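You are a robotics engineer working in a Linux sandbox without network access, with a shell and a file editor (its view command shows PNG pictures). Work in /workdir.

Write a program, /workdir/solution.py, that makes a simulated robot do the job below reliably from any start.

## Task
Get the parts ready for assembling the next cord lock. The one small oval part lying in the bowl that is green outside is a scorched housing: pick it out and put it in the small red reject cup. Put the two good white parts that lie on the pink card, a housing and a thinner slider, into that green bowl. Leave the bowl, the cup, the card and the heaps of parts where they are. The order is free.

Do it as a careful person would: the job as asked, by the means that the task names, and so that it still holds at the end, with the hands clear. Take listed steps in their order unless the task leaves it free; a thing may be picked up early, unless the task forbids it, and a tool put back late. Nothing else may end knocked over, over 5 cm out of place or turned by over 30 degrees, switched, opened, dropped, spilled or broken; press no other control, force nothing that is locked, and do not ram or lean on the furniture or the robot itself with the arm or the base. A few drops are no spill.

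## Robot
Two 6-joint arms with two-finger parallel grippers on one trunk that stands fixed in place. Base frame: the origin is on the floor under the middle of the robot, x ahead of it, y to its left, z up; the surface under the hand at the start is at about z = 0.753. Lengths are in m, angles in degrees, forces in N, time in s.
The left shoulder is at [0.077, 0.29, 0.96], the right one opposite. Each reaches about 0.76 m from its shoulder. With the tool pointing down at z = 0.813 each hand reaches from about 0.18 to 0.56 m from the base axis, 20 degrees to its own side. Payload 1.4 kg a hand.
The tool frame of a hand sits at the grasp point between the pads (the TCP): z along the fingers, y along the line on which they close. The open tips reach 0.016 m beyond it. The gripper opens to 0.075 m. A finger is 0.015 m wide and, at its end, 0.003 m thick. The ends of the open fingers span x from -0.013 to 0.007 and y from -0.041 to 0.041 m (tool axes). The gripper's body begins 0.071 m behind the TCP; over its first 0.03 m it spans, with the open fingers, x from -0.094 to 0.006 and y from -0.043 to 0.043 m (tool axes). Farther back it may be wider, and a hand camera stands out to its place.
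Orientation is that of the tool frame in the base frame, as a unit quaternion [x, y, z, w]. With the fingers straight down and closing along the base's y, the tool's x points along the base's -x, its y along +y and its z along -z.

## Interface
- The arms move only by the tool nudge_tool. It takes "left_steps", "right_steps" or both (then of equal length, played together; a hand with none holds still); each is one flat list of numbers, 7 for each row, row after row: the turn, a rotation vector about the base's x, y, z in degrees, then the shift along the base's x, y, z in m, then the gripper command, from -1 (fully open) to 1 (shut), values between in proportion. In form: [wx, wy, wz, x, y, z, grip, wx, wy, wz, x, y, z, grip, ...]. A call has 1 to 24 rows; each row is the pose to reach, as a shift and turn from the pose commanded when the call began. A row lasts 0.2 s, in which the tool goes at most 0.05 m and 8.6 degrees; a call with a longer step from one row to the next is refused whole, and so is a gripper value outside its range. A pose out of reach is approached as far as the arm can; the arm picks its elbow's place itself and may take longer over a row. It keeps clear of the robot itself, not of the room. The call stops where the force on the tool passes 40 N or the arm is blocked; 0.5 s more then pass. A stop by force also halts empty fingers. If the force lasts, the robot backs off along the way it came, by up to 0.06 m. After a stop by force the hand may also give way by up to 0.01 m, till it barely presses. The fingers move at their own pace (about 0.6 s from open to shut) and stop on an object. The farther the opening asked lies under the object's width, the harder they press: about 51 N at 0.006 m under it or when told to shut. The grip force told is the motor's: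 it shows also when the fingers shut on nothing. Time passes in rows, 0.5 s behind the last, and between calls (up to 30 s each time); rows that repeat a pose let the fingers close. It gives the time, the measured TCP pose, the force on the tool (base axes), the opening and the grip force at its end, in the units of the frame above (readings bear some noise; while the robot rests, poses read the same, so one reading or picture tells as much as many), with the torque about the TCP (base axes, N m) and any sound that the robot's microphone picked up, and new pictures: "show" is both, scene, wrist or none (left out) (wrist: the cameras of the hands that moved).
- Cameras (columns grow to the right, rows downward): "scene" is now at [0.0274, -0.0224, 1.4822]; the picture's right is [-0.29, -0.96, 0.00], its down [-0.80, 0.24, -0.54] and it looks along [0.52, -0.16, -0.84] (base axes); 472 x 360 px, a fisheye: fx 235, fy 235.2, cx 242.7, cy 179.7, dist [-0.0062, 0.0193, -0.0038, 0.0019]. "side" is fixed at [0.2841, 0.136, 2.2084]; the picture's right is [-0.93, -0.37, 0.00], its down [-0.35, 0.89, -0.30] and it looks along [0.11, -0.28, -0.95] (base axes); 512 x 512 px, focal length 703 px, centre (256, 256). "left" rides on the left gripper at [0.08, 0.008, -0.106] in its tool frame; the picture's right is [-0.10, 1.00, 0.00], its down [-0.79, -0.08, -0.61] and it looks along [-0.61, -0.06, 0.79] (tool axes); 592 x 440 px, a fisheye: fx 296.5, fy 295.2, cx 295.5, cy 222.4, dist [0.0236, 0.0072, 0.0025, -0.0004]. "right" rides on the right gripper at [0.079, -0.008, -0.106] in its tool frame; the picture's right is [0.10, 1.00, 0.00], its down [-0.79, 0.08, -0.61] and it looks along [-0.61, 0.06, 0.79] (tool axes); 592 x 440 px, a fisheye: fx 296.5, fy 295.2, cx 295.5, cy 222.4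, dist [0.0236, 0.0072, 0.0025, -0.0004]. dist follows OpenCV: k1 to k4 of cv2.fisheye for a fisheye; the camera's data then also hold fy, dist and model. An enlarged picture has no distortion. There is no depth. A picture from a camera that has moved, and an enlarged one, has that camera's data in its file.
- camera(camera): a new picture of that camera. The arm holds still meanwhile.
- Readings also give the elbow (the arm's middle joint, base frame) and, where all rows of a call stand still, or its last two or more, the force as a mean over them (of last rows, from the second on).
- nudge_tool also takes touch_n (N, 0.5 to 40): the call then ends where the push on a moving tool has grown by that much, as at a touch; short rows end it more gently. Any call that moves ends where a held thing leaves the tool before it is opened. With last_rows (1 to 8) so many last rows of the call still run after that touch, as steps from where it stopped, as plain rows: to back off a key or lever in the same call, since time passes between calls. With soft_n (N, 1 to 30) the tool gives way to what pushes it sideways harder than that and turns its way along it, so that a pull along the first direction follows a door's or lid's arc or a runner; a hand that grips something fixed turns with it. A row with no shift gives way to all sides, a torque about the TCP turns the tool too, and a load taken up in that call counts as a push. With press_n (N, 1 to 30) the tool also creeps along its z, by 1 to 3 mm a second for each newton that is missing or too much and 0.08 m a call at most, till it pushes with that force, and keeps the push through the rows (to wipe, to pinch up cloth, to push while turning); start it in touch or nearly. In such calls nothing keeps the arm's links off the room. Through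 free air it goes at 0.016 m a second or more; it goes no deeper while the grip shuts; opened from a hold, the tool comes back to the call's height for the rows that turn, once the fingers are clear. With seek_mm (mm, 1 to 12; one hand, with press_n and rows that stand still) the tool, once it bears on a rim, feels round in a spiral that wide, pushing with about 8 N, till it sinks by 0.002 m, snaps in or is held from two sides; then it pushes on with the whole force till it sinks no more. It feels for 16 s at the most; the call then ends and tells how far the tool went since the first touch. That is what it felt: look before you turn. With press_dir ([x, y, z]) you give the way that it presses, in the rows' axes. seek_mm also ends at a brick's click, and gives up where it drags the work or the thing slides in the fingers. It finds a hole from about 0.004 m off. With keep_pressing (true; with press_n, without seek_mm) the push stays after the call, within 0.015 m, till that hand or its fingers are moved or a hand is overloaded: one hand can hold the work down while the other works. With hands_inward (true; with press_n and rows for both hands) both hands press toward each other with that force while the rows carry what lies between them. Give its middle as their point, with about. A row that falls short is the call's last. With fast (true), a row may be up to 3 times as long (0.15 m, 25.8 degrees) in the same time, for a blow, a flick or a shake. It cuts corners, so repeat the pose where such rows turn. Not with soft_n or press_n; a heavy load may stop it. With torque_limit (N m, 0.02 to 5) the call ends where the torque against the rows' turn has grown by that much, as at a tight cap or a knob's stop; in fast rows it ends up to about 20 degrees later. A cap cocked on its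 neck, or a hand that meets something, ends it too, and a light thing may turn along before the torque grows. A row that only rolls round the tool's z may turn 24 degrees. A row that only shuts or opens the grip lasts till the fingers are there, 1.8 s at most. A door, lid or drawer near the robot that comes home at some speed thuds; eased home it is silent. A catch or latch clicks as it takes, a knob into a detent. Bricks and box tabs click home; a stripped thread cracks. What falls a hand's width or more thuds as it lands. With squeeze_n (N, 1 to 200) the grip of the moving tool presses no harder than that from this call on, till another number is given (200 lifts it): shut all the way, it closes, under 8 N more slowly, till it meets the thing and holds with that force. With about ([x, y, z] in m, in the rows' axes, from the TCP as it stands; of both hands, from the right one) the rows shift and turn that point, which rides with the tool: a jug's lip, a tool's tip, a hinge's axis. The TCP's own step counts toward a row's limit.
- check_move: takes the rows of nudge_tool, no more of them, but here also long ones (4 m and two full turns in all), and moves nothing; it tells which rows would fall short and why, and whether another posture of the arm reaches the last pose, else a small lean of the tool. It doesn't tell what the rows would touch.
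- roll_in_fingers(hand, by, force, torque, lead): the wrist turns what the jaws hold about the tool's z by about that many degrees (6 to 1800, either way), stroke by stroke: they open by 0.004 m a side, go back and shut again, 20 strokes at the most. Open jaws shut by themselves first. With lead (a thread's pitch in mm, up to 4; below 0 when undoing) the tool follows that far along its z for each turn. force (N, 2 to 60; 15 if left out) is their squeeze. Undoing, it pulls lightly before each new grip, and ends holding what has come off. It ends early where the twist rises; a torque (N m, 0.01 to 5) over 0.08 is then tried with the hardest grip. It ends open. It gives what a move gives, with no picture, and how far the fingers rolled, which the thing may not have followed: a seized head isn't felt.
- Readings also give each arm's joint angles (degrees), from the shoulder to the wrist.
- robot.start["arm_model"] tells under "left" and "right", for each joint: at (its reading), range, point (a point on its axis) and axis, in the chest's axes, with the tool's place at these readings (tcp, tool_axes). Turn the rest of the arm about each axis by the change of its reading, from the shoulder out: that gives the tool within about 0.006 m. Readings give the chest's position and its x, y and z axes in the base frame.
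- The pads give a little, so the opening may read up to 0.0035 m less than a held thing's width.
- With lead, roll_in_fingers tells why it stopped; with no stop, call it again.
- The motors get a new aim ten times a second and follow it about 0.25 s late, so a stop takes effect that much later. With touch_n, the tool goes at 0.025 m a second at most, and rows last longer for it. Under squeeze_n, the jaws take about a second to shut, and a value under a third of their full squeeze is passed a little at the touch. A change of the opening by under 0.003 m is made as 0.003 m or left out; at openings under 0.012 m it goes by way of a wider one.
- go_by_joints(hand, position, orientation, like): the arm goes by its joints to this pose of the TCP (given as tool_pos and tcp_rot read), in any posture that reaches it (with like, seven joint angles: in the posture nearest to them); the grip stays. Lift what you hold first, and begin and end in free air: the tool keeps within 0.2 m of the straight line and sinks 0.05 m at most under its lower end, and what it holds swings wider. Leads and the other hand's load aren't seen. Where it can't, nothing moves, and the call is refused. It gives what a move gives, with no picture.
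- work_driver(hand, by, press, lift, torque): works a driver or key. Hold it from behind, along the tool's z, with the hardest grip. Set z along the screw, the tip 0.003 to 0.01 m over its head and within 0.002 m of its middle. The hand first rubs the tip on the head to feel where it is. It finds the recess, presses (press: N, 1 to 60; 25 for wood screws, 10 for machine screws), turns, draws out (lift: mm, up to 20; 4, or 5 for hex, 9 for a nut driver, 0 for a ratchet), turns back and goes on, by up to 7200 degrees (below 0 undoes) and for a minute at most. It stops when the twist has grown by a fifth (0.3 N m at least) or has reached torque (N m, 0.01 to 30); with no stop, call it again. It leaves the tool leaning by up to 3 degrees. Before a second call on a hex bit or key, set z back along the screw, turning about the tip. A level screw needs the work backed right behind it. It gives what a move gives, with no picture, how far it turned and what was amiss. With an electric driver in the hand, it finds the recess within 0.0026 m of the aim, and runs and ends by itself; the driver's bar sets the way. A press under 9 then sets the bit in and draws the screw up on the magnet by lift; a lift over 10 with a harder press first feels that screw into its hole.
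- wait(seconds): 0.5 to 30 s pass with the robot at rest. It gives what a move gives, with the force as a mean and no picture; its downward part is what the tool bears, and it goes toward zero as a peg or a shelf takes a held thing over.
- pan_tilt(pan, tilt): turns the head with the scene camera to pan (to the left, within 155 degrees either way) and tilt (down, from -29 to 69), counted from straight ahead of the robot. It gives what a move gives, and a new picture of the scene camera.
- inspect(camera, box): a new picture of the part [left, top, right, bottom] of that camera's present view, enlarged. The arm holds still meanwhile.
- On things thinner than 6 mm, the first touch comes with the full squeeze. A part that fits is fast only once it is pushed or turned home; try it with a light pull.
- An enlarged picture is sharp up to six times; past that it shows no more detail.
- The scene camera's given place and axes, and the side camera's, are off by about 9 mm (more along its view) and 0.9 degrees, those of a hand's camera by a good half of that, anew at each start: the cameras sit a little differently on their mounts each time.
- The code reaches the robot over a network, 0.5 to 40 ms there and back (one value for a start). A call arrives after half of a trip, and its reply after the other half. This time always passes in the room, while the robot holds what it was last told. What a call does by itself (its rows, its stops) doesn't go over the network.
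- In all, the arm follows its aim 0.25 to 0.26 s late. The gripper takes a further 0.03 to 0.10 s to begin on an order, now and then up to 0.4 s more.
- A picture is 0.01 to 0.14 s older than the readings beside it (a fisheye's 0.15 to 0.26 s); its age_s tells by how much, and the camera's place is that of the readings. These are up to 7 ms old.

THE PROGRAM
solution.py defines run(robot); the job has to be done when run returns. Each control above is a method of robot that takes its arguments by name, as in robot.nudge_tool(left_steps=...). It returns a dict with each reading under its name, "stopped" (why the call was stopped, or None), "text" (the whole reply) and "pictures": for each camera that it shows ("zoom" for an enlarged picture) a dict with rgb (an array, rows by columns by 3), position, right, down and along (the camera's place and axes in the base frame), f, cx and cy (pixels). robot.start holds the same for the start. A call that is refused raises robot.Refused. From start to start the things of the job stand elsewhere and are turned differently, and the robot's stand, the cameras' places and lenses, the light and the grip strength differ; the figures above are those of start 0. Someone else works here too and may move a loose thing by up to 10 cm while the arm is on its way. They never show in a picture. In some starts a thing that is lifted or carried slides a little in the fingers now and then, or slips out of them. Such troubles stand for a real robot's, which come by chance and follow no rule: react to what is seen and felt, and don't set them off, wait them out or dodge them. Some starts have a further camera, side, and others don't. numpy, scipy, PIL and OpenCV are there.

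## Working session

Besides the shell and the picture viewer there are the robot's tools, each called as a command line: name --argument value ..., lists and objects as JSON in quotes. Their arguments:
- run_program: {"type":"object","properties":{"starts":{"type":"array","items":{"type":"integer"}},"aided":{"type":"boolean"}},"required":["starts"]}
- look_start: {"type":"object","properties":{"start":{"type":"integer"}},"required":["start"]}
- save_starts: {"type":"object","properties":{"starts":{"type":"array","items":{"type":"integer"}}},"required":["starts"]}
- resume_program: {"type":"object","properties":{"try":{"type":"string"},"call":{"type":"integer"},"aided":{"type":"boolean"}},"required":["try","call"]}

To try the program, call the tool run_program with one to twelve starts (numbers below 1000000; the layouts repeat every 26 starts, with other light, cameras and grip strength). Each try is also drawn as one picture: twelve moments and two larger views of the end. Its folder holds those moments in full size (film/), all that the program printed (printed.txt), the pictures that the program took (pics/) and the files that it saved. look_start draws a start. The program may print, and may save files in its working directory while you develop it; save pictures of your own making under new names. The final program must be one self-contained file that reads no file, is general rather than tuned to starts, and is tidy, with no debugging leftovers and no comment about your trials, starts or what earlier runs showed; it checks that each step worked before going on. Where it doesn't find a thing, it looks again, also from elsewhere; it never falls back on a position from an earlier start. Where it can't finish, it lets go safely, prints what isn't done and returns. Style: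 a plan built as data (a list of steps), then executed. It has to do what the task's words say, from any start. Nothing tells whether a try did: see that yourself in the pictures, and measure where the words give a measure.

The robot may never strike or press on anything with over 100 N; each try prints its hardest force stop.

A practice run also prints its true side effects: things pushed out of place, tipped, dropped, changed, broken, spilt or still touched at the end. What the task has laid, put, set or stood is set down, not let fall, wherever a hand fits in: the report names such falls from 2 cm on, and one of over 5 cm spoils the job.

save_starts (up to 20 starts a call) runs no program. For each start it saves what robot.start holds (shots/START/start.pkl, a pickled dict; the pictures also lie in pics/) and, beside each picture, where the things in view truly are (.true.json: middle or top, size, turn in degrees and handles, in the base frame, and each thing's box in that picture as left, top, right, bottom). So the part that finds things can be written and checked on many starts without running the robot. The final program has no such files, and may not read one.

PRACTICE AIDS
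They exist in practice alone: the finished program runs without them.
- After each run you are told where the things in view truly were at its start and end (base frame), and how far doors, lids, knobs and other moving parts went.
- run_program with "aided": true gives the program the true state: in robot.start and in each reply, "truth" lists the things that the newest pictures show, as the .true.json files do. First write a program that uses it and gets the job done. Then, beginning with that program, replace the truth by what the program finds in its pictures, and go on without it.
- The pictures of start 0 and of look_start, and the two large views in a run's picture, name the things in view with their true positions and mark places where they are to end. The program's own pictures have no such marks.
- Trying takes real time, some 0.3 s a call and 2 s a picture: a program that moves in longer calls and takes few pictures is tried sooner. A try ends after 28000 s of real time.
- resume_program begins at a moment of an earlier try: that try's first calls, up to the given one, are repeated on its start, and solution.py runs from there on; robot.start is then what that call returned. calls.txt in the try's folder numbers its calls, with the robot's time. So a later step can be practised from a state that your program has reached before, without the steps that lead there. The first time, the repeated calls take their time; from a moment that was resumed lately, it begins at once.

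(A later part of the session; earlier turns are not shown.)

```bash
cd /workdir && wc -l src/*.py && cat dev/build.sh && cat src/a_head.py && cat src/e_job.py
```

```text
  199 src/a_head.py
  287 src/b_vision.py
  184 src/c_parts.py
  426 src/d_arm.py
  447 src/e_job.py
 1543 total
#!/bin/bash
# build.sh [dev]
cd /workdir
python - "$1" <<'P'
import glob,sys
s='\n\n\n'.join(open(f).read().strip('\n') for f in sorted(glob.glob('src/*.py')))+'\n'
if sys.argv[1]=='dev': s+=open('dev/devlog.py').read()
open('solution.py','w').write(s); compile(s,'solution.py','exec'); print(s.count('\n'),'lines')
P
"""Get the parts ready for the next cord lock.

The scorched housing goes from the green bowl into the red cup; the good housing and the
slider go from the pink card into the bowl.  The arms' readings are off by millimetres and
degrees, so every picture of a hand camera is levelled on the rims and the card's edges, and
the parts are measured in it against the fingertips.  Lengths are in m, angles in radians.
"""
import copy
import re
from contextlib import contextmanager
from dataclasses import dataclass, replace
from functools import cache
from itertools import product

import cv2
import numpy as np
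from scipy.ndimage import map_coordinates, uniform_filter1d
from scipy.optimize import least_squares, minimize
from scipy.spatial.transform import Rotation

DEG = np.pi / 180
UP = np.array([0.0, 0.0, 1.0])
TABLE = 0.75
GROUND = TABLE + 0.001      # what a part lies on outside the vessels
CLOTH = TABLE + 0.0033      # where the cloth stops a fingertip


# ---------------------------------------------------------------- the things of the job

@dataclass(frozen=True)
class Vessel:
    """A round vessel, white inside.  Heights count from the table."""
    name: str
    radius: float          # of the white inside, at the rim
    height: float
    floor: float
    wall: tuple            # middle line of the wall as (radius, height) points
    hue: tuple             # direction of the outside's colour in (red, blue) tone
    berth: float           # how far aside of the middle a part is laid, to leave room for another


@dataclass(frozen=True)
class Card:
    name: str
    length: float
    width: float
    height: float


@dataclass(frozen=True)
class Part:
    """A flat oval part with two cord holes."""
    name: str
    length: float
    width: float
    height: float
    roundness: tuple       # of its two long sides: 1 for an ellipse, less for squarer corners
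    bevel: float           # radius of its rounded upper and lower edges
    hole_shift: float      # of the holes, toward the first of these sides
    cuts: tuple            # dark slots in its face, as x from and to, y from and to
    notched: bool = False  # one long side has a gap, into which a fingertip's corner would sink
    scorched: bool = False


BOWL = Vessel("green bowl", 0.0614, 0.050, 0.008,
              ((0.028, 0.006), (0.046, 0.022), (0.061, 0.048)), (-0.7, -0.7), 0.0135)
CUP = Vessel("red cup", 0.0381, 0.0365, 0.007,
             ((0.035, 0.002), (0.037, 0.034)), (1.0, 0.0), 0.0)
CARD = Card("pink card", 0.1267, 0.076, 0.001)
HOUSING = Part("good housing", 0.0257, 0.0169, 0.0063, (0.78, 0.83), 0.0013, -0.0007,
               ((-0.0022, -0.0012, -0.0027, 0.0013), (0.0012, 0.0022, -0.0027, 0.0013)))
SCORCHED = replace(HOUSING, name="scorched housing", scorched=True)
SLIDER = Part("slider", 0.0226, 0.014, 0.004, (0.84, 0.62), 0.0005, 0.0009,
              ((-0.0017, 0.0017, 0.001, 0.007),), notched=True)
REJECT = replace(SLIDER, name="earlier reject")
VESSELS = (BOWL, CUP)
LANDMARKS = (BOWL, CUP, CARD)
HOLE_RADIUS, HOLE_OFFSET, HOLE_DEPTH = 0.0024, 0.0056, 0.0003


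@dataclass(frozen=True)
class Spot:
    """Where a part lies: its middle, the direction of its length and what it lies on."""
    part: Part
    xy: np.ndarray
    yaw: float
    level: float
    vessel: Vessel = None
    score: float = 0.0

    @property
    def stop(self):
        """The height at which a fingertip meets the ground here."""
        return max(self.level, CLOTH)

    def moved(self, shift):
        return replace(self, xy=self.xy + shift)

    def gap(self, points):
        """How far plane points lie outside the part."""
        along, across = np.moveaxis(spin(points - self.xy, -self.yaw), -1, 0)
        straight = (self.part.length - self.part.width) / 2
        return np.hypot(np.maximum(np.abs(along) - straight, 0), across) - self.part.width / 2


# ---------------------------------------------------------------- geometry

def turn(vector):
    return Rotation.from_rotvec(vector).as_matrix()


def turn_vector(matrix):
    return Rotation.from_matrix(matrix).as_rotvec()


def heading(angle):
    return np.stack([np.cos(angle), np.sin(angle)], axis=-1)


def spin(points, angle):
    """Plane points turned about the origin."""
    c, s = np.cos(angle), np.sin(angle)
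    return np.asarray(points) @ np.array([[c, s], [-s, c]])


def at_level(xy, z):
    xy = np.asarray(xy, float)
    return np.concatenate([xy, np.full(xy.shape[:-1] + (1,), z)], axis=-1)


def circle(middle, radius, count):
    return np.asarray(middle)[:2] + radius * heading(np.linspace(0, 2 * np.pi, count, endpoint=False))


def distance(a, b):
    return float(np.linalg.norm(np.asarray(a)[:2] - np.asarray(b)[:2]))


def unit(vectors):
    return vectors / (np.linalg.norm(vectors, axis=-1, keepdims=True) + 1e-12)


def oval(part, count=48, inset=0.0):
    """Outline of a part, its length along x."""
    ring = heading(np.linspace(0, 2 * np.pi, count, endpoint=False))
    power = np.where(ring[:, 1:] > 0, *part.roundness)
    return np.sign(ring) * np.abs(ring) ** power * (np.array([part.length, part.width]) / 2 - inset)


def outline(thing, place):
    """Points on a vessel's rim or the card's edge at place (x, y, yaw), with inward normals."""
    if isinstance(thing, Vessel):
        inward = -heading(np.linspace(0, 2 * np.pi, int(thing.radius * 1300), endpoint=False))
        points = -inward * thing.radius
    else:
        half = np.array([thing.length, thing.width]) / 2
        points, inward = [], []
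        for normal in np.array([(1, 0), (-1, 0), (0, 1), (0, -1)]):
            edge = half * np.abs(normal[::-1])
            for share in np.linspace(-0.94, 0.94, int(edge.max() * 500)):
                points.append(-normal * half + share * edge)
                inward.append(normal)
        points, inward = spin(points, place[2]), spin(inward, place[2])
    return at_level(points + place[:2], TABLE + thing.height), at_level(inward, 0.0)


# ---------------------------------------------------------------- the gripper's shape (tool frame)

HEEL = np.array([0.007, 0.0, 0.016])        # the fingertip's corner on the camera's side
TOE = np.array([-0.005, 0.0, 0.016])        # and its other one
FINGER = np.array([(0.016, -0.005, 0.003), (-0.016, -0.032, 0.008),
                   (-0.040, -0.054, 0.020), (-0.060, -0.090, 0.030)])   # z, far x, thickness
APEX = np.array([0.0057, 0.0012, 0.0152])   # what the hand camera sees as a finger's point
SQUINT = 32 * DEG                           # between the fingers and the camera's line of sight to that point


def finger_points(opening, side, depths):
    """Points on the two faces of one finger at the given tool z."""
    far, thick = (np.interp(-depths, -FINGER[:, 0], FINGER[:, i]) for i in (1, 2))
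    return np.array([(x, side * (opening / 2 + y), z)
                     for z, far_x, t in zip(depths, far, thick)
                     for x in np.linspace(far_x, HEEL[0], 6) for y in (0.0, t)])


def box_points(low, high, count=5):
    axes = [np.linspace(a, b, count) for a, b in zip(low, high)]
    return np.stack(np.meshgrid(*axes), axis=-1).reshape(-1, 3)


BODY = box_points((-0.094, -0.050, -0.105), (0.006, 0.050, -0.062))
CAMERA_POD = box_points((0.060, -0.026, -0.130), (0.104, 0.026, -0.094), 4)


@cache
def hand_points(opening):
    depths = np.arange(FINGER[0, 0], FINGER[-1, 0], -0.004)
    return np.vstack([finger_points(opening, side, depths) for side in (-1, 1)] + [BODY, CAMERA_POD])


# ---------------------------------------------------------------- the job

OVERLOOKS = ((0.43, -0.05), (0.33, -0.30), (0.40, 0.25), (0.62, -0.15))     # together they cover the arms' reach
TRIES = 8
LOW = 0.02          # height of the fingertips over the ground for the last look before they touch
STRAY = 0.16        # farthest that a part may be from where it was last known


class GiveUp(Exception):
    """A step can't be done."""


class Job:
    """What is known of the table, and the skills that the plan's steps call."""

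    def __init__(self, robot):
        self.robot = robot
        self.arms = [Arm(robot, side) for side in ("right", "left")]
        self.places, self.spots, self.neighbours = {}, {}, []
        self.cloth = np.zeros(3)
        self.load, self.failed = None, []
        self.taken, self.dropped, self.placed = set(), set(), set()
        self.contents = {vessel: [] for vessel in VESSELS}      # spots that count from the vessel's middle

    # ---- looking

    def overlook(self, wanted):
        """Find landmarks with the head camera, and with the hands' where it shows too little."""
        for arm in self.arms:
            arm.park()
        missing, head = set(wanted), self.robot.start["pictures"]["scene"]["position"]
        for xy in map(np.array, OVERLOOKS):
            pan, tilt = np.arctan2(xy[1], xy[0]), np.arctan2(head[2] - TABLE, distance(xy, head))
            reply = self.robot.pan_tilt(pan=float(pan / DEG), tilt=float(min(tilt / DEG, 68)))
            box = frame(View(reply["pictures"]["scene"]), at_level(circle(xy, 0.3, 12), TABLE))
            view = View(self.robot.inspect(camera="scene", box=box)["pictures"]["zoom"]).balance(xy)
            places = find_landmarks(view, {}, xy, np.array([0.9 * DEG, 0.9 * DEG, 0.015]))[1]
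            self.places.update({thing: places[thing] for thing in missing & set(places)})
            missing -= set(places)
            if not missing:
                return
        for xy in map(np.array, OVERLOOKS):
            self.go_look(xy, xy, height=0.2)
            missing -= set(self.look(forget=missing))
            if not missing:
                return
        raise GiveUp("not found: " + ", ".join(thing.name for thing in missing))

    def look(self, forget=()):
        """Level the working arm on a picture of its camera; gives the landmarks that it shows."""
        arm = self.arm
        view = arm.view(self.robot.camera(camera=arm.side)["pictures"][arm.side]).balance(arm.position)
        doubt = np.array([1.2 * DEG, 1.2 * DEG, 0.005] if arm.levelled else [3 * DEG, 3 * DEG, 0.01])
        known = {thing: place for thing, place in self.places.items() if thing not in forget}
        error, places = find_landmarks(view, known, arm.position, doubt)
        if places:
            arm.correct(error)
        self.places.update(places)
        self.cloth = view.cloth
        return places

    def close_view(self, xy, reach, level):
        view = self.arm.zoom(at_level(circle(xy, reach + 0.025, 12), level))
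        if view:
            view.cloth = self.cloth
        return view

    def parts_near(self, xy, reach, level):
        view = self.close_view(xy, reach, level)
        return find_parts(view, self.places, xy, reach, level) if view else []

    def track(self, spot):
        """Measure a part again from close by; it keeps its spot where the fingers or a rim hide it."""
        view = self.close_view(spot.xy, 0.012, spot.level)
        return view and track_part(view, spot, 0.012) or spot

    def take_over(self, arm):
        for other in self.arms:
            if other is not arm:
                other.park()
        self.arm = arm

    def go_look(self, xy, then, swing=0, height=0.125):
        """Bring a camera over a place, with the arm that is best placed for it and for what follows."""
        offers = [(*lookout(arm, xy, swing, height), arm) for arm in ([self.arm] if self.load else self.arms)]
        cost, pose, arm = min(offers, key=lambda offer: offer[0] + min(lookout(offer[2], then)[0], 20)
                              + 1.5 * (offer[2] is not self.arm))
        if np.isfinite(cost):
            self.take_over(arm)
            arm.travel(pose)

    def visit(self, thing, then):
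        """Look at a landmark from above, following it if it has been moved."""
        for swing in (0, 60, -60, None, 0):
            if swing is None:
                self.overlook([thing])
                continue
            for _ in range(3):
                expected = self.places[thing][:2]
                self.go_look(expected, then, swing)
                if thing not in self.look():
                    break
                if distance(self.places[thing], expected) < 0.035:
                    return
        raise GiveUp(f"the {thing.name} can't be seen from near")

    def floor_of(self, thing, part=None):
        """The middle of a vessel's floor, or of the card, as a spot."""
        if thing is CARD:
            return Spot(part, self.places[thing][:2], 0.0, GROUND)
        return Spot(part, self.places[thing][:2], 0.0, TABLE + thing.floor, thing)

    def named(self, spot):
        """A spot whose housing is told by what has been moved so far, where that is surer than its looks."""
        if spot.part is HOUSING and spot.vessel is BOWL and not self.placed and HOUSING not in self.taken:
            return replace(spot, part=SCORCHED)
        if spot.part is SCORCHED and spot.vessel is not CUP and SCORCHED in self.placed:
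            return replace(spot, part=HOUSING)
        return spot

    def pick_out(self, part, xy, reach, level):
        """The part's spot, if the working arm's camera shows it near a place."""
        spots = [self.named(spot) for spot in self.parts_near(xy, reach, level)]
        for spot in spots:
            self.spots.setdefault(spot.part, spot)
        found = min((spot for spot in spots if spot.part == part), key=lambda spot: distance(spot.xy, xy), default=None)
        if found:
            self.spots[part] = found
            self.neighbours = [spot for spot in self.neighbours if distance(spot.xy, xy) > reach]
            self.neighbours += [spot for spot in spots if spot is not found]
        return found

    def locate(self, part, source, target):
        """Seek a part where it was last known, then all round that place and from other sides."""
        if len(self.places) < len(LANDMARKS):
            raise GiveUp("the bowl, the cup and the card aren't all found")
        last, then = self.spots.get(part), self.places[target]
        home = last.vessel if last else source
        self.neighbours = []
        if last and distance(last.xy, self.arm.position) < 0.05 and self.arm.tip_height < HOVER + 0.03:
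            self.look()
            found = self.pick_out(part, last.xy, 0.05, last.level)
            if found:
                return found
        if home:
            self.visit(home, then)
            last = self.floor_of(home)
            found = self.pick_out(part, last.xy, 0.06 if home is CARD else 0.035, last.level)
            if found:
                return found
        for swing, height in ((0, 0.14), (70, 0.17), (-70, 0.17), (0, 0.22)):
            self.go_look(last.xy, then, swing, height)
            self.look()
            for xy in (last.xy, *circle(last.xy, STRAY - 0.06, 6)):
                found = self.pick_out(part, xy, 0.06, GROUND)
                if found:
                    return found
            for vessel in VESSELS:
                if swing == 0 and distance(self.places[vessel], last.xy) < STRAY + vessel.radius:
                    self.visit(vessel, then)
                    found = self.pick_out(part, self.places[vessel][:2], 0.035, TABLE + vessel.floor)
                    if found:
                        return found
        raise GiveUp(f"the {part.name} can't be seen")

    def sight(self, spot, reach):
        """Measure a part again from where the hand is now."""
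        found = self.pick_out(spot.part, spot.xy, reach, spot.level)
        if not found:
            raise Mishap(f"the {spot.part.name} isn't seen where it lay")
        return found

    def calibrate(self):
        """Find how the hand camera sits from where it sees the fingertips against the white bowl."""
        arm = self.arm
        arm.open(0.032)
        for swing in (0, 45, -45):
            cost, pose = lookout(arm, self.places[BOWL], swing)
            if arm.calibrated or not np.isfinite(cost):
                continue
            if not arm.levelled:
                arm.travel(pose)
                self.look()
            spot = self.floor_of(BOWL)
            stance = best_stance(arm, replace(spot, level=HOVER), free_options(arm, spot.xy, 0.032, swing=swing), {})
            if stance is None:
                continue
            ahead = 0.025 - (HOVER - TABLE - BOWL.height) * np.tan(SQUINT + stance.lean)
            arm.travel(stance.pose(spot.xy + ahead * heading(stance.yaw), HOVER))
            arm.calibrate()

    # ---- handling

    def choose(self, arm, spot, options, others, load=None):
        """The best stance at a spot; yaws that have failed there count as dearer."""
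        failed = [stance.yaw for stance, xy in self.failed if stance.arm is arm and distance(xy, spot.xy) < 0.04]
        options = [(yaw, lean, opening, cost + 1.5 * sum(np.cos(yaw - other) > 0.8 for other in failed))
                   for yaw, lean, opening, cost in options]
        return best_stance(arm, spot, options, self.places, others, load)

    @contextmanager
    def attempt(self, stance, spot):
        """Counts a stance as failed unless the block runs through."""
        self.failed.append((stance, spot.xy))
        yield
        self.failed.pop()

    def plan_release(self, load, spot, others=(), present=None):
        """The best stance for laying a load down, turning no more than needed from the present one."""
        arm, yaw = load.grasp.arm, (present or load.grasp).yaw
        options = free_options(arm, spot.xy, round(load.width + 0.008, 3), load.grasp.lean)
        options = [(*option, cost + np.sqrt(abs(np.sin((option[0] - yaw) / 2)))) for *option, cost in options]
        return self.choose(arm, spot, options, others, load)

    def plan_grasp(self, spot, target, arms):
        """The cheapest grasp, counting in how well that arm then reaches the target."""
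        offers = []
        for arm in arms:
            grasp = self.choose(arm, spot, grasp_options(spot), self.neighbours)
            if grasp:
                release = self.plan_release(Load(spot, grasp), self.floor_of(target))
                offers.append((grasp.cost + (release.cost if release else 50) + 0.7 * (arm is not self.arm), grasp))
        if not offers:
            raise Mishap(f"no hand gets at the {spot.part.name}")
        return min(offers, key=lambda offer: offer[0])[1]

    def approach(self, spot, target):
        """Bring the best hand over a part; gives the part's spot as seen from there, and the grasp."""
        grasp = self.plan_grasp(spot, target, self.arms)
        arm = grasp.arm
        self.take_over(arm)
        if not arm.calibrated:
            self.calibrate()
        if not arm.levelled:
            arm.travel(lookout(arm, spot.xy)[1])
            self.look()
        for reach in (0.05, 0.035):
            with self.attempt(grasp, spot):
                arm.open(grasp.opening)
                arm.travel(grasp.pose(spot.xy, HOVER))
                self.look()
                aim, yaw, spot = spot.xy, grasp.yaw, self.sight(spot, reach)
            grasp = self.plan_grasp(spot, target, [arm])
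            if distance(spot.xy, aim) < 0.012 and np.cos(grasp.yaw - yaw) > 0.97:
                break
        arm.open(grasp.opening)
        arm.travel(grasp.pose(spot.xy, HOVER))
        return spot, grasp

    def close_in(self, spot, grasp, leeway):
        """Close the fingers step by step while the part is seen between them; gives its spot, and if it is held."""
        arm, width = self.arm, Load(spot, grasp).width
        if any(np.abs(grasp.miss(spot)) > (leeway + 0.001, (grasp.opening - width) / 2 - 0.0025)):
            return spot, False
        arm.open(width + 0.002)
        spot = self.track(spot)
        if abs(grasp.miss(spot)[0]) > leeway:
            return spot, False
        arm.shut(width)
        if abs(arm.opening + PADS_GIVE - width) > 0.0007:
            raise Mishap(f"the fingers don't have the {spot.part.name} by its sides")
        spot = self.track(spot)
        return spot, abs(grasp.miss(spot)[0]) < 1.2 * leeway

    def pinch(self, spot, grasp):
        """Set the fingers on the ground beside a part, aiming anew till they have it by its middle."""
        arm, hold, lead = self.arm, spot.level + spot.part.height - spot.stop, np.zeros(2)
        leeway = np.interp(grasp.lean, PINCH_LEANS, PINCH_LEEWAY) + (0.001 if hold > 0.0025 else 0.0)
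        for landing in range(10):
            arm.settle(grasp.pose(spot.xy + lead, spot.stop + LOW), 0.005)
            spot = self.track(spot)
            arm.touch_down(grasp.pose(spot.xy + lead, spot.stop))
            parallax = arm.feel_ground(spot.stop) * np.tan(SQUINT + grasp.lean)     # this share of a miss won't recur
            spot = self.track(spot)
            lead = lead + 0.6 * spin(grasp.miss(spot) - (parallax, 0.0), grasp.yaw)
            spot, held = self.close_in(spot, grasp, leeway * max(1, landing / 6))
            if held:
                return Load(spot, grasp)
            if abs(spot.yaw - grasp.yaw - Load(spot, grasp).angle) > 16 * DEG:
                raise Mishap(f"the {spot.part.name} has turned")
            arm.open(grasp.opening)
            arm.lift_off(spot.stop + 2 * LOW)
            arm.settle(grasp.pose(spot.xy, spot.stop + 2.5 * LOW), 0.005)
        raise Mishap(f"the fingers don't get beside the {spot.part.name}")

    def too_flat(self, spot):
        """On the bare cloth a thin part lies so low that closing fingertips would ride up on it and jam."""
        card = self.places[CARD]
        beyond = np.abs(spin(spot.xy - card[:2], -card[2])) - np.array([CARD.length, CARD.width]) / 2
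        return not spot.vessel and beyond.max() > 0 and TABLE + spot.part.height < CLOTH + 0.001

    def pick_up(self, spot, target):
        spot, grasp = self.approach(spot, target)
        if self.too_flat(spot):
            self.visit(CARD, spot.xy)
            if self.too_flat(spot):
                raise GiveUp(f"the {spot.part.name} lies on the bare cloth, too flat to be pinched safely")
            raise Mishap(f"the {CARD.name} isn't where it was")
        with self.attempt(grasp, spot):
            self.load = self.pinch(spot, grasp)
            self.taken.add(spot.part)
            self.arm.lift_off()
            self.check_hold()

    def check_hold(self):
        if not self.arm.holding:
            raise Mishap(f"the {self.load.spot.part.name} has left the fingers")

    def set_down(self, stance, spot):
        """From over a spot, lower the load till it touches, and let go."""
        arm, part = self.arm, self.load.spot.part
        arm.settle(stance.pose(spot.xy, spot.stop + LOW), 0.004)
        self.check_hold()
        arm.touch_down(stance.pose(spot.xy, spot.stop))
        laid_down = replace(spot, part=part, xy=spot.xy + stance.offset, yaw=stance.yaw + self.load.angle)
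        self.spots[part], self.load = laid_down, None
        self.dropped.discard(part)
        arm.open(stance.opening)
        arm.lift_off()

    def look_into(self, vessel):
        """Measure what lies in a vessel, unless some of it is hidden."""
        floor = self.floor_of(vessel)
        seen = [spot.moved(-floor.xy) for spot in self.parts_near(floor.xy, 0.028, floor.level)]
        self.contents[vessel] = max(seen, self.contents[vessel], key=len)

    def put_in(self, vessel):
        """Lay the load on a free part of a vessel's floor, or else where the other hand can fetch it.

        A vessel that isn't seen from over it has been moved or is hidden: it is measured from elsewhere."""
        arm, stance, visited = self.arm, None, False
        for looks in range(5):
            floor = self.floor_of(vessel)
            others = [spot.moved(floor.xy) for spot in self.contents[vessel]]
            stance = self.plan_release(self.load, floor, others, stance)
            if stance is None:
                return self.lay_aside()
            with self.attempt(stance, floor):
                shift, twist = arm.miss(stance.pose(floor.xy, HOVER))
                if looks and np.linalg.norm(shift) < 0.03 and np.linalg.norm(twist) < 12 * DEG:
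                    arm.settle(stance.pose(floor.xy, TABLE + vessel.height + 0.008), 0.003)
                    return self.set_down(stance, floor)
                arm.travel(stance.pose(floor.xy, HOVER), 0.01)
            self.check_hold()
            if vessel not in self.look() and not visited:
                self.visit(vessel, floor.xy)
                visited = True
            self.look_into(vessel)
        raise Mishap(f"the hand doesn't come to rest over the {vessel.name}")

    def lay_aside(self):
        """Lay the load on a free stretch of the card, or else back where it was taken."""
        self.visit(CARD, self.places[CARD])
        card = self.places[CARD]
        others = self.parts_near(card[:2], 0.06, GROUND)
        spots = [Spot(None, card[:2] + along * heading(card[2]), 0.0, GROUND) for along in (0.0, -0.04, 0.04)]
        for spot in [spot for spot in spots if all(other.gap(spot.xy) > 0.02 for other in others)] + [self.load.spot]:
            stance = self.plan_release(self.load, spot, others)
            if stance:
                self.arm.travel(stance.pose(spot.xy, HOVER))
                return self.set_down(stance, spot)
        raise Mishap("there is no place to lay it down")

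    def recover(self):
        """After a mishap: note where a lost part fell, and get the hand clear."""
        arm = self.arm
        arm.rest()
        if self.load and not arm.holding:
            part = self.load.spot.part
            self.spots[part], self.load = Spot(part, arm.position[:2], 0.0, GROUND), None
            self.dropped.add(part)
        if not self.load and arm.opening < 0.03:
            arm.open(max(arm.opening + 0.006, 0.028))
        arm.lift_off()

    # ---- the plan's steps

    def survey(self):
        self.overlook(LANDMARKS)

    def bring(self, part, source, target):
        """See to it that a part lies in the target vessel; it is done when it has been seen there."""
        for _ in range(8):
            if self.load:
                self.put_in(target)
                continue
            spot = self.locate(part, source, target)
            if spot.vessel is target:
                self.contents[target] = [each.moved(-self.places[target][:2])
                                         for each in (spot, *self.neighbours) if each.vessel is target]
                self.placed.add(part)
                self.failed.clear()
                return
            self.pick_up(spot, target)
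        raise GiveUp("it doesn't stay there")

    def withdraw(self):
        if self.load:
            self.lay_aside()
        for arm in self.arms:
            arm.park()


@dataclass(frozen=True)
class Step:
    words: str
    action: object
    things: tuple = ()


PLAN = [
    Step("find the bowl, the cup and the card", Job.survey),
    Step("put the scorched housing in the red cup", Job.bring, (SCORCHED, BOWL, CUP)),
    Step("put the good housing in the green bowl", Job.bring, (HOUSING, CARD, BOWL)),
    Step("put the slider in the green bowl", Job.bring, (SLIDER, CARD, BOWL)),
    Step("see that the good housing is still in the bowl", Job.bring, (HOUSING, CARD, BOWL)),
]
WITHDRAW = Step("let go and take the hands away", Job.withdraw)


def carry_out(job, step):
    """Do a step, taking it up again after a mishap; gives None, or why it isn't done."""
    reason = None
    for _ in range(TRIES):
        try:
            if reason:
                job.recover()
            step.action(job, *step.things)
            return None
        except (Mishap, ValueError, job.robot.Refused) as mishap:
            reason = str(mishap)
            print(f"Looking again: {reason}.")
        except GiveUp as obstacle:
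            return str(obstacle)
    return reason


def run(robot):
    job, undone = Job(robot), []
    for step in PLAN + [WITHDRAW]:
        reason = carry_out(job, step)
        if reason:
            undone.append(f"{step.words} ({reason})")
            carry_out(job, WITHDRAW)
    undone += [f"set the {part.name} down (it slipped from the fingers)" for part in job.dropped]
    print("Not done: " + "; ".join(undone) if undone else "Done.")
```

```bash
cd /workdir && cat src/d_arm.py
```

```text
# ---------------------------------------------------------------- the arms

HOVER = TABLE + BOWL.height + 0.03      # fingertips at this height pass over the vessels
WIDEST = 0.075
SQUEEZE = 3.0       # N, to hold a part: a hard pinch on its upper edge squeezes it out
SHOVE = 25.0        # N, to slide the fingertips over the ground
TOUCH = 5.0         # N upward, more than the joints' friction makes
STEP = 0.006        # of the way down to the ground
PADS_GIVE = 0.0004
PACES = {False: (0.035, 6 * DEG), True: (0.02, 5 * DEG)}     # longest row, by whether a part is held
FOLDED = 154        # degrees at the elbow, where the wrist meets the shoulder
MOUNT_DOUBT = (0.005, 0.005, 0.012)     # of a hand camera's place: across its view, and along it


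class Mishap(Exception):
    """A step didn't work; looking again and repeating it may help."""


def shortfall(value, wanted, scale):
    """A cost that grows as a value falls under the wanted one."""
    return (np.maximum(wanted - value, 0) / scale) ** 2


class Chain:
    """An arm's joints, worked out for many postures at once."""

    def __init__(self, start, side):
        model, chest = start["arm_model"][side], np.transpose(start["chest axes"])
        self.used = np.linalg.norm(model["axis"], axis=1) > 0.5
        self.home = np.array(model["at"])[self.used] * DEG
        self.limits = np.array(model["range"])[self.used].T * DEG
        self.points = np.array(model["point"])[self.used] @ chest.T + start["chest position"]
        self.axes = unit(np.array(model["axis"])[self.used] @ chest.T)
        self.tcp = chest @ model["tcp"] + start["chest position"]
        self.tool = Rotation.from_matrix(chest @ np.transpose(model["tool_axes"])).as_matrix()

    def forward(self, joints):
        """The tool's positions and rotations, and a point and the direction of each joint's axis."""
        rotation, shift, points, axes = np.tile(np.eye(3), (len(joints), 1, 1)), 0.0, [], []
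        for point, axis, angles in zip(self.points, self.axes, (joints - self.home).T):
            points.append(rotation @ point + shift)
            axes.append(rotation @ axis)
            rotation = rotation @ turn(np.outer(angles, axis))
            shift = points[-1] - rotation @ point
        return rotation @ self.tcp + shift, rotation @ self.tool, np.stack(points, 1), np.stack(axes, 1)

    def solve(self, positions, rotations):
        """Joint angles for the poses, and whether they reach them."""
        joints = np.tile(self.home, (len(positions), 1))
        for _ in range(30):
            position, rotation, points, axes = self.forward(joints)
            miss = np.hstack([positions - position, 0.2 * turn_vector(rotations @ rotation.swapaxes(1, 2))])
            effect = np.concatenate([np.cross(axes, position[:, None] - points), 0.2 * axes], axis=2)
            step = np.linalg.solve(effect @ effect.swapaxes(1, 2) + 1e-4 * np.eye(6), effect @ miss[..., None])[..., 0]
            joints = np.clip(joints + step / np.maximum(np.abs(step).max(axis=1, keepdims=True) / 0.4, 1), *self.limits)
        return joints, np.linalg.norm(miss, axis=1) < 0.001

    def strain(self, positions, rotations):
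        """A cost for poses near a joint's stop or the stretched or folded arm; infinite for those beyond."""
        joints, reached = self.solve(positions, rotations)
        room = np.minimum(joints - self.limits[0], self.limits[1] - joints).min(axis=1) / DEG
        bend = joints[:, 2] / DEG
        cost = shortfall(room, 15, 8) + shortfall(bend, 42, 15) + shortfall(FOLDED - bend, 12, 6)
        return np.where(reached & (room > 4) & (bend > 14) & (bend < FOLDED), cost, np.inf)


class Arm:
    """One arm.  Its poses are its readings, corrected by what its camera has shown of the table."""

    def __init__(self, robot, side):
        self.robot, self.side = robot, side
        self.chain = Chain(robot.start, side)
        self.tilt, self.shift = np.eye(3), np.zeros(3)
        self.mount = np.zeros(3)            # shift of the camera, in the tool frame
        self.levelled = self.calibrated = self.parked = False
        self.grip = -1.0
        self.reply = robot.start
        self.eye = View(robot.start["pictures"][side])      # the camera, in the tool frame
        self.eye.position = (self.eye.position - self.position) @ self.rotation
        self.eye.axes = self.rotation.T @ self.eye.axes

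    def reading(self, name):
        return np.array(self.reply[f"{self.side}_{name}"], float)

    @property
    def position(self):
        return self.reading("tool_pos") + self.shift

    @property
    def rotation(self):
        return self.tilt @ Rotation.from_quat(self.reading("tcp_rot")).as_matrix()

    @property
    def opening(self):
        return float(self.reading("opening"))

    @property
    def holding(self):
        return self.grip == 1.0 and self.opening > 0.0015

    @property
    def tip_height(self):
        upward = self.rotation[2]
        return self.position[2] + min(HEEL @ upward, TOE @ upward) - abs(upward[1]) * self.opening / 2

    def as_read(self, positions, rotations):
        return positions - self.shift, self.tilt.T @ rotations

    def correct(self, error):
        self.tilt = turn([error[0], error[1], 0.0]) @ self.tilt
        self.shift = self.shift + error[2] * UP
        self.levelled = True

    def feel_ground(self, level):
        """The fingertips touch this level: that tells their height and, seen steeply, their way from the camera.

        Gives how much higher they are than was thought."""
        ray = unit(self.rotation @ (APEX - self.eye.position - self.mount))
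        rise = np.clip(level - self.tip_height, -0.006, 0.006)
        step = ray * ray[2] * rise / (ray[2] ** 2 + 0.45)
        self.shift, self.mount = self.shift + np.append(step[:2], rise), self.mount - step @ self.rotation
        return rise

    def view(self, picture):
        """A picture of this hand's camera, placed as the hand is, with the gripper masked."""
        view, position, rotation = View(picture), self.position, self.rotation
        view.position = position + self.tilt @ (view.position - self.reading("tool_pos")) + rotation @ self.mount
        view.axes, view.pivot = self.tilt @ view.axes, position
        margin = int(view.focal[0] * (0.008 if self.calibrated else 0.035))
        for side, depths in product((-1, 1), (FINGER[:2, 0], FINGER[1:, 0])):
            view.hide(finger_points(self.opening, side, depths) @ rotation.T + position, margin)
        view.hide(BODY @ rotation.T + position, 3 * margin)
        return view

    def zoom(self, points):
        """An enlarged view of these points; None if they are out of sight."""
        box = frame(self.eye, (points - self.position) @ self.rotation - self.mount)
        return box and self.view(self.robot.inspect(camera=self.side, box=box)["pictures"]["zoom"])

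    def calibrate(self):
        """Shift the camera's mount so that the fingertips, seen against white, are where they belong."""
        rotation = self.rotation
        tips = np.array([APEX * (1, side, 1) + (0, side * self.opening / 2, 0) for side in (-1, 1)])
        tips = tips @ rotation.T + self.position
        view = self.zoom(np.vstack([tips + 0.02 * axis for axis in (*rotation.T, *-rotation.T)]))
        pixels = [find_apex(view, tip, tip - 0.01 * rotation[:, 2]) for tip in tips]
        if any(pixel is None for pixel in pixels):
            return
        per_metre = view.focal[0] / np.linalg.norm(tips[0] - view.position)

        def misses(shift):
            in_picture = (view.project(tips - rotation @ shift) - pixels) / per_metre / 0.0004
            return np.append(in_picture, (self.mount + shift) @ self.eye.axes / MOUNT_DOUBT)

        fit = least_squares(misses, np.zeros(3), x_scale=0.001)
        if fit.cost < 8:
            self.mount, self.calibrated = self.mount + fit.x, True

    def row(self, shift, rotation):
        return [float(value) for value in (*turn_vector(rotation) / DEG, *shift, self.grip)]

    def play(self, shifts, turns, **options):
        """Go through shifts and turns that count from the pose as it is now."""
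        self.parked = False
        shift, rotation = np.zeros(3), np.eye(3)
        for first in range(0, len(shifts), 22):
            rows = [self.row(shifts[i] - shift, turns[i] @ rotation.T) for i in range(len(shifts))[first:first + 22]]
            self.reply = self.robot.nudge_tool(**{f"{self.side}_steps": sum(rows + rows[-1:] * 2, [])}, **options)
            if self.reply["stopped"]:
                raise Mishap(f"the {self.side} arm stopped: {self.reply['stopped']}")
            shift, rotation = shifts[first + len(rows) - 1], turns[first + len(rows) - 1]

    def nudge(self, shift, twist=(0.0, 0.0, 0.0), pace=0.015, **options):
        longest, widest = PACES[self.holding]
        count = int(max(np.linalg.norm(shift) / min(pace, longest), np.linalg.norm(twist) / widest)) + 1
        shares = np.arange(1, count + 1)[:, None] / count
        self.play(shares * shift, turn(shares * twist), **options)

    def miss(self, pose):
        return pose[0] - self.position, turn_vector(pose[1] @ self.rotation.T)

    def settle(self, pose, tolerance):
        """Go straight to a pose, and on by what is missing while friction holds the arm back."""
        for _ in range(6):
            shift, twist = self.miss(pose)
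            if np.linalg.norm(shift * (1, 1, 0.5)) < tolerance and np.linalg.norm(twist) < 2 * DEG + 5 * tolerance:
                return
            self.nudge(shift, twist)
        if np.linalg.norm(self.miss(pose)[0]) > 0.012:
            raise Mishap(f"the {self.side} arm doesn't get to its place")

    def lift(self, height=HOVER):
        for _ in range(4):
            if self.tip_height < height - 0.006:
                self.nudge(UP * 1.25 * (height + 0.004 - self.tip_height), pace=0.012)

    def way_to(self, pose, count):
        """Shifts and turns that swing the joints evenly to a pose, without sinking on the way."""
        start = self.reading("joint angles")[self.chain.used] * DEG
        goal = self.chain.solve(*self.as_read(pose[0][None], pose[1][None]))[0][0]
        positions, rotations = self.chain.forward(np.linspace(start, goal, count))[:2]
        positions[:, 2] = np.maximum(positions[:, 2], np.linspace(*positions[[0, -1], 2], count))
        return positions - positions[0], rotations @ rotations[0].T

    def crowding(self, pose):
        """Ask the robot how its own body hems in the way down to a pose: a cost, infinite if it bars it."""
        shifts, turns = self.way_to((pose[0] + 0.08 * UP, pose[1]), 7)
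        rows = [self.row(*step) for step in zip(shifts, turns)]
        inward = 0.012 * unit(self.chain.points[0, :2] - pose[0][:2])
        for aside in (np.zeros(2), *(spin(inward, angle * DEG) for angle in (-50, 0, 50))):
            rows += [self.row(shifts[-1] + at_level(aside, -depth), turns[-1]) for depth in (0.0, 0.03, 0.06, 0.09)]
        short = self.robot.check_move(**{f"{self.side}_steps": sum(rows, [])}).get(f"{self.side} hand would fall short")
        if not short or "the other arm" in short:
            return 0.0
        return 6.0 if int(re.search(r"\d+", short)[0]) > len(shifts) + 4 else np.inf

    def travel(self, pose, tolerance=0.005):
        """Rise clear, then go to a pose at an even pace."""
        self.lift()
        shift, twist = self.miss(pose)
        if np.linalg.norm(shift) > 0.03 or np.linalg.norm(twist) > 10 * DEG:
            shifts, turns = self.way_to(pose, 201)
            turned = np.linalg.norm(turn_vector(turns[1:] @ turns[:-1].swapaxes(1, 2)), axis=1)
            moved = np.linalg.norm(np.diff(shifts, axis=0), axis=1)
            rows = np.cumsum((np.column_stack([moved, turned]) / PACES[self.holding]).max(axis=1))
            marks = 1 + np.searchsorted(rows, np.linspace(0, rows[-1], int(rows[-1]) + 2)[1:])
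            self.play(shifts[marks], turns[marks])
        self.settle(pose, tolerance)

    def dip(self, depth):
        """Lower the hand from the shoulder, which gives most; that doesn't push the fingers along the ground."""
        reach = self.position - self.chain.points[1]
        twist = unit(np.cross(UP, reach)) * depth / np.linalg.norm(reach[:2])
        self.nudge(np.cross(twist, reach), twist, pace=0.004)

    def touch_down(self, pose):
        """Step down toward a pose, keeping over it, till the ground holds the hand up; then ease off.

        Empty fingers are set down firmly, a held part only just."""
        pressed = 0.0
        for _ in range(20):
            (shift, twist), before = self.miss(pose), self.position[2]
            if self.holding and shift[2] > (-0.004 if pressed else -0.001):
                break
            if shift[2] < -0.003 and not pressed:
                self.nudge(np.append(shift[:2], -STEP), twist, pace=0.004)
            else:
                self.dip(STEP)
            sunk = max(before - self.position[2], 0.0)
            pressed = pressed + STEP - sunk if sunk < 0.4 * STEP else 0.0
            if pressed > (0.007 if self.reading("contact_force")[2] > TOUCH else 0.04):
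                break
        self.nudge(UP * 0.005, pace=0.004)
        if abs(self.miss(pose)[0][2]) > 0.012:
            raise Mishap(f"the {self.side} hand meets the ground at a wrong height")

    def lift_off(self, height=HOVER):
        """Leave the ground from the shoulder: while that sticks, the elbow would drag the fingers inward."""
        clear = self.position[2] + 0.004
        for _ in range(8):
            if self.position[2] < clear:
                self.dip(-1.2 * DEG * distance(self.position, self.chain.points[1]))
        self.lift(height)

    def open(self, width):
        grip = 1 - 2 * width / WIDEST
        if grip != self.grip:
            self.grip = grip
            self.nudge(np.zeros(3), squeeze_n=SHOVE)

    def shut(self, width):
        """Close lightly on a thing of that width, easing off the ground while it holds the fingertips back."""
        self.grip = 1.0
        for ease in (0.0, 0.003, 0.003, 0.003):
            self.nudge(UP * ease, squeeze_n=SQUEEZE)
            if self.opening < width:
                return

    def rest(self):
        self.reply = self.robot.wait(seconds=1.5)

    def park(self):
        """Go up and to this arm's own side, out of the other's way and the head camera's view."""
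        if not self.parked:
            self.travel(tool_poses(np.array([0.25, 0.42 * np.sign(self.chain.points[0, 1]), 1.01]), 0.0, 0.0))
            self.parked = True


# ---------------------------------------------------------------- choosing how to hold the hand

LEANS = np.arange(0, 46, 5) * DEG
# Leaning fingers reach the ground with their heel only.  By lean: how far ahead of the heel
# a thin part is best pinched, and by how much that may be missed.
PINCH_LEANS = np.array([0, 5, 10, 15, 20]) * DEG
PINCH_AHEAD = (0.0050, 0.0025, 0.0010, 0.0005, 0.0003)
PINCH_LEEWAY = (0.0028, 0.0024, 0.0018, 0.0015, 0.0013)


def tool_poses(point, yaw, lean):
    """Poses that pinch at a point on the ground, the fingers leaning forward along the yaw."""
    rotation = Rotation.from_euler("ZY", np.stack([yaw, np.negative(lean)], axis=-1)).as_matrix() * (-1, 1, -1)
    ahead = heading(yaw) * np.interp(lean, PINCH_LEANS, PINCH_AHEAD)[..., None]
    return point - rotation @ HEEL - at_level(ahead, 0.0), rotation


@dataclass(frozen=True)
class Stance:
    """How a hand stands at a spot, with its fingers opened so far."""
    arm: Arm
    yaw: float
    lean: float
    opening: float
    offset: np.ndarray
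    cost: float

    def pose(self, xy, z):
        return tool_poses(at_level(xy[:2] + self.offset, z), self.yaw, self.lean)

    def miss(self, spot):
        """How far a spot lies ahead and aside of where the hand would pinch it now."""
        return spin(self.arm.miss(self.pose(spot.xy, spot.stop))[0][:2], -self.yaw)


@dataclass(frozen=True)
class Load:
    """A part in the fingers: where and how it was taken."""
    spot: Spot
    grasp: Stance

    @property
    def angle(self):
        """Between the part's length and the hand's yaw, once the fingers have squared it."""
        return round((self.spot.yaw - self.grasp.yaw) / (np.pi / 2)) * np.pi / 2

    @property
    def width(self):
        return self.spot.part.width if abs(np.cos(self.angle)) > 0.5 else self.spot.part.length


def wall_gap(points, inside, places):
    """For each set of points, its least gap to the vessels; it dips into the one named, if any."""
    height, gap = points[..., 2] - TABLE, np.ones(points.shape[:-1])
    for vessel in (vessel for vessel in VESSELS if vessel in places):
        radius = np.linalg.norm(points[..., :2] - places[vessel][:2], axis=-1)
        radii, heights = np.transpose(vessel.wall)
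        aside = np.interp(height, heights, radii) - radius if vessel is inside else radius - vessel.radius
        gap = np.minimum(gap, np.maximum(height - vessel.height, aside - 0.002))
    return gap.min(axis=-1)


def part_gap(points, others):
    """For each set of points, its least gap to the parts at these spots."""
    gap = np.ones(points.shape[:-1])
    for other in others:
        gap = np.minimum(gap, np.maximum(points[..., 2] - other.level - other.part.height, other.gap(points[..., :2])))
    return gap.min(axis=-1)


def best_stance(arm, spot, options, places, others=(), load=None):
    """The cheapest of the options (yaw, lean, opening, cost) at a spot, or None.

    With a load, the stance also gets the offset from the spot at which there is most room."""
    yaws, leans, openings, costs = np.transpose(options)
    point = at_level(spot.xy, spot.stop)
    positions, rotations = tool_poses(point, yaws, leans)
    costs = costs + np.maximum(*(arm.chain.strain(*arm.as_read(positions + rise * UP, rotations))
                                 for rise in (0.0, HOVER - spot.stop)))
    berths, berth_costs, best, least = np.zeros((1, 2)), 0.0, None, np.inf
    brush = 0.001 if load else 0.006        # empty fingers may slide down the foot of a wall
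    if load and spot.vessel:
        berths = np.array(list(product(np.linspace(-0.015, 0.015, 7), np.linspace(-0.018, 0.018, 9))))
        berth_costs = (berths[:, 0] / 0.025) ** 2 + ((np.abs(berths[:, 1]) - spot.vessel.berth) / 0.01) ** 2
    for i in np.argsort(costs):
        if costs[i] >= least:
            break
        points = hand_points(openings[i]) @ rotations[i].T + positions[i]
        offsets = at_level(spin(berths, yaws[i] + (load.angle if load else 0.0)), 0.0)[:, None]
        walls, parts = wall_gap(points + offsets, spot.vessel, places), part_gap(points + offsets, others)
        if load:
            rim = point + at_level(spin(oval(load.spot.part, 16), yaws[i] + load.angle), 0.0) + offsets
            walls = np.minimum(walls, wall_gap(rim, spot.vessel, places) + 0.002)
            parts = np.minimum(parts, part_gap(rim, others) - 0.005)
        camera = positions[i] + rotations[i] @ arm.eye.position + 0.01 * UP
        sight = wall_gap(np.linspace(point + FACE * UP, camera, 40), spot.vessel, places)
        total = (costs[i] + berth_costs + np.where(walls < -brush, np.inf, shortfall(walls, 0.005, 0.002))
                 + shortfall(np.maximum(parts, -0.007), 0.004, 0.003)
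                 + np.clip(1 - sight / 0.008, 0, 2) * (0.5 if load else 3.0))
        stance = Stance(arm, yaws[i], leans[i], openings[i], offsets[total.argmin(), 0, :2], total.min())
        if stance.cost < least:
            stance = replace(stance, cost=stance.cost + arm.crowding(stance.pose(spot.xy, spot.stop)))
        if stance.cost < least:
            best, least = stance, stance.cost
    return best


def grasp_options(spot):
    """Ways to take a part: best with upright fingers, across its width or, if notched, by its ends."""
    options = []
    for quarter, skew, lean in product(range(4), (-12, -6, 0, 6, 12), LEANS):
        yaw, by_ends = spot.yaw + (quarter * 90 + skew) * DEG, quarter % 2
        opening = (spot.part.length if by_ends else spot.part.width) + (0.013 if spot.vessel or by_ends else 0.02)
        cost = (lean / (20 * DEG)) ** 2 + (skew / (6 if by_ends else 12)) ** 2
        if spot.part.notched:
            cost += 0.0 if by_ends else 3.0 + lean / (2 * DEG)
        else:
            cost += 1.5 if by_ends else 0.0
        options.append((yaw, lean, opening, cost))
    return options


def free_options(arm, xy, opening, lean=0.0, swing=0):
    """Ways to hold the hand at any yaw; best is that lean, and that swing (degrees) from straight out."""
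    outward = np.arctan2(*(xy[:2] - arm.chain.points[0, :2])[::-1])
    return [(outward + angle * DEG, each, opening,
             ((each - lean) / (20 * DEG)) ** 2 + ((angle - swing) / (30 if swing else 80)) ** 2)
            for angle, each in product(range(-90, 91, 15), (-10 * DEG, -5 * DEG, *LEANS))]


def lookout(arm, xy, swing=0, height=0.125):
    """The cost of a pose that points at a place on the table from that height, and the pose."""
    yaws, leans, _, costs = np.transpose(free_options(arm, xy, 0.0, swing=swing))
    positions, rotations = tool_poses(at_level(xy[:2], TABLE), yaws, leans)
    positions = positions - rotations[:, :, 2] * (height / np.cos(leans))[:, None]
    costs = costs + arm.chain.strain(*arm.as_read(positions, rotations))
    best = costs.argmin()
    return costs[best], (positions[best], rotations[best])
```

```bash
cd /workdir && ls runs | tail -30 && tail -n 75 runs/*_541107/calls.txt | cut -c1-110 | head -90
```

```text
053_start351
053_start352
053_start353
053_start354
053_start355
053_start356
053_start357
053_start358
053_start359
053_start360
053_start361
054_start15257
054_start15872
054_start160278
054_start362
054_start363
054_start405558
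054_start541107
054_start585960
054_start703104
054_start718894
054_start850653
054_start916304
055_start541107
055_start850653
055_start916304
056_start124
056_start235
056_start541107
056_start850653tail: cannot open 'runs/*_541107/calls.txt' for reading: No such file or directory
```

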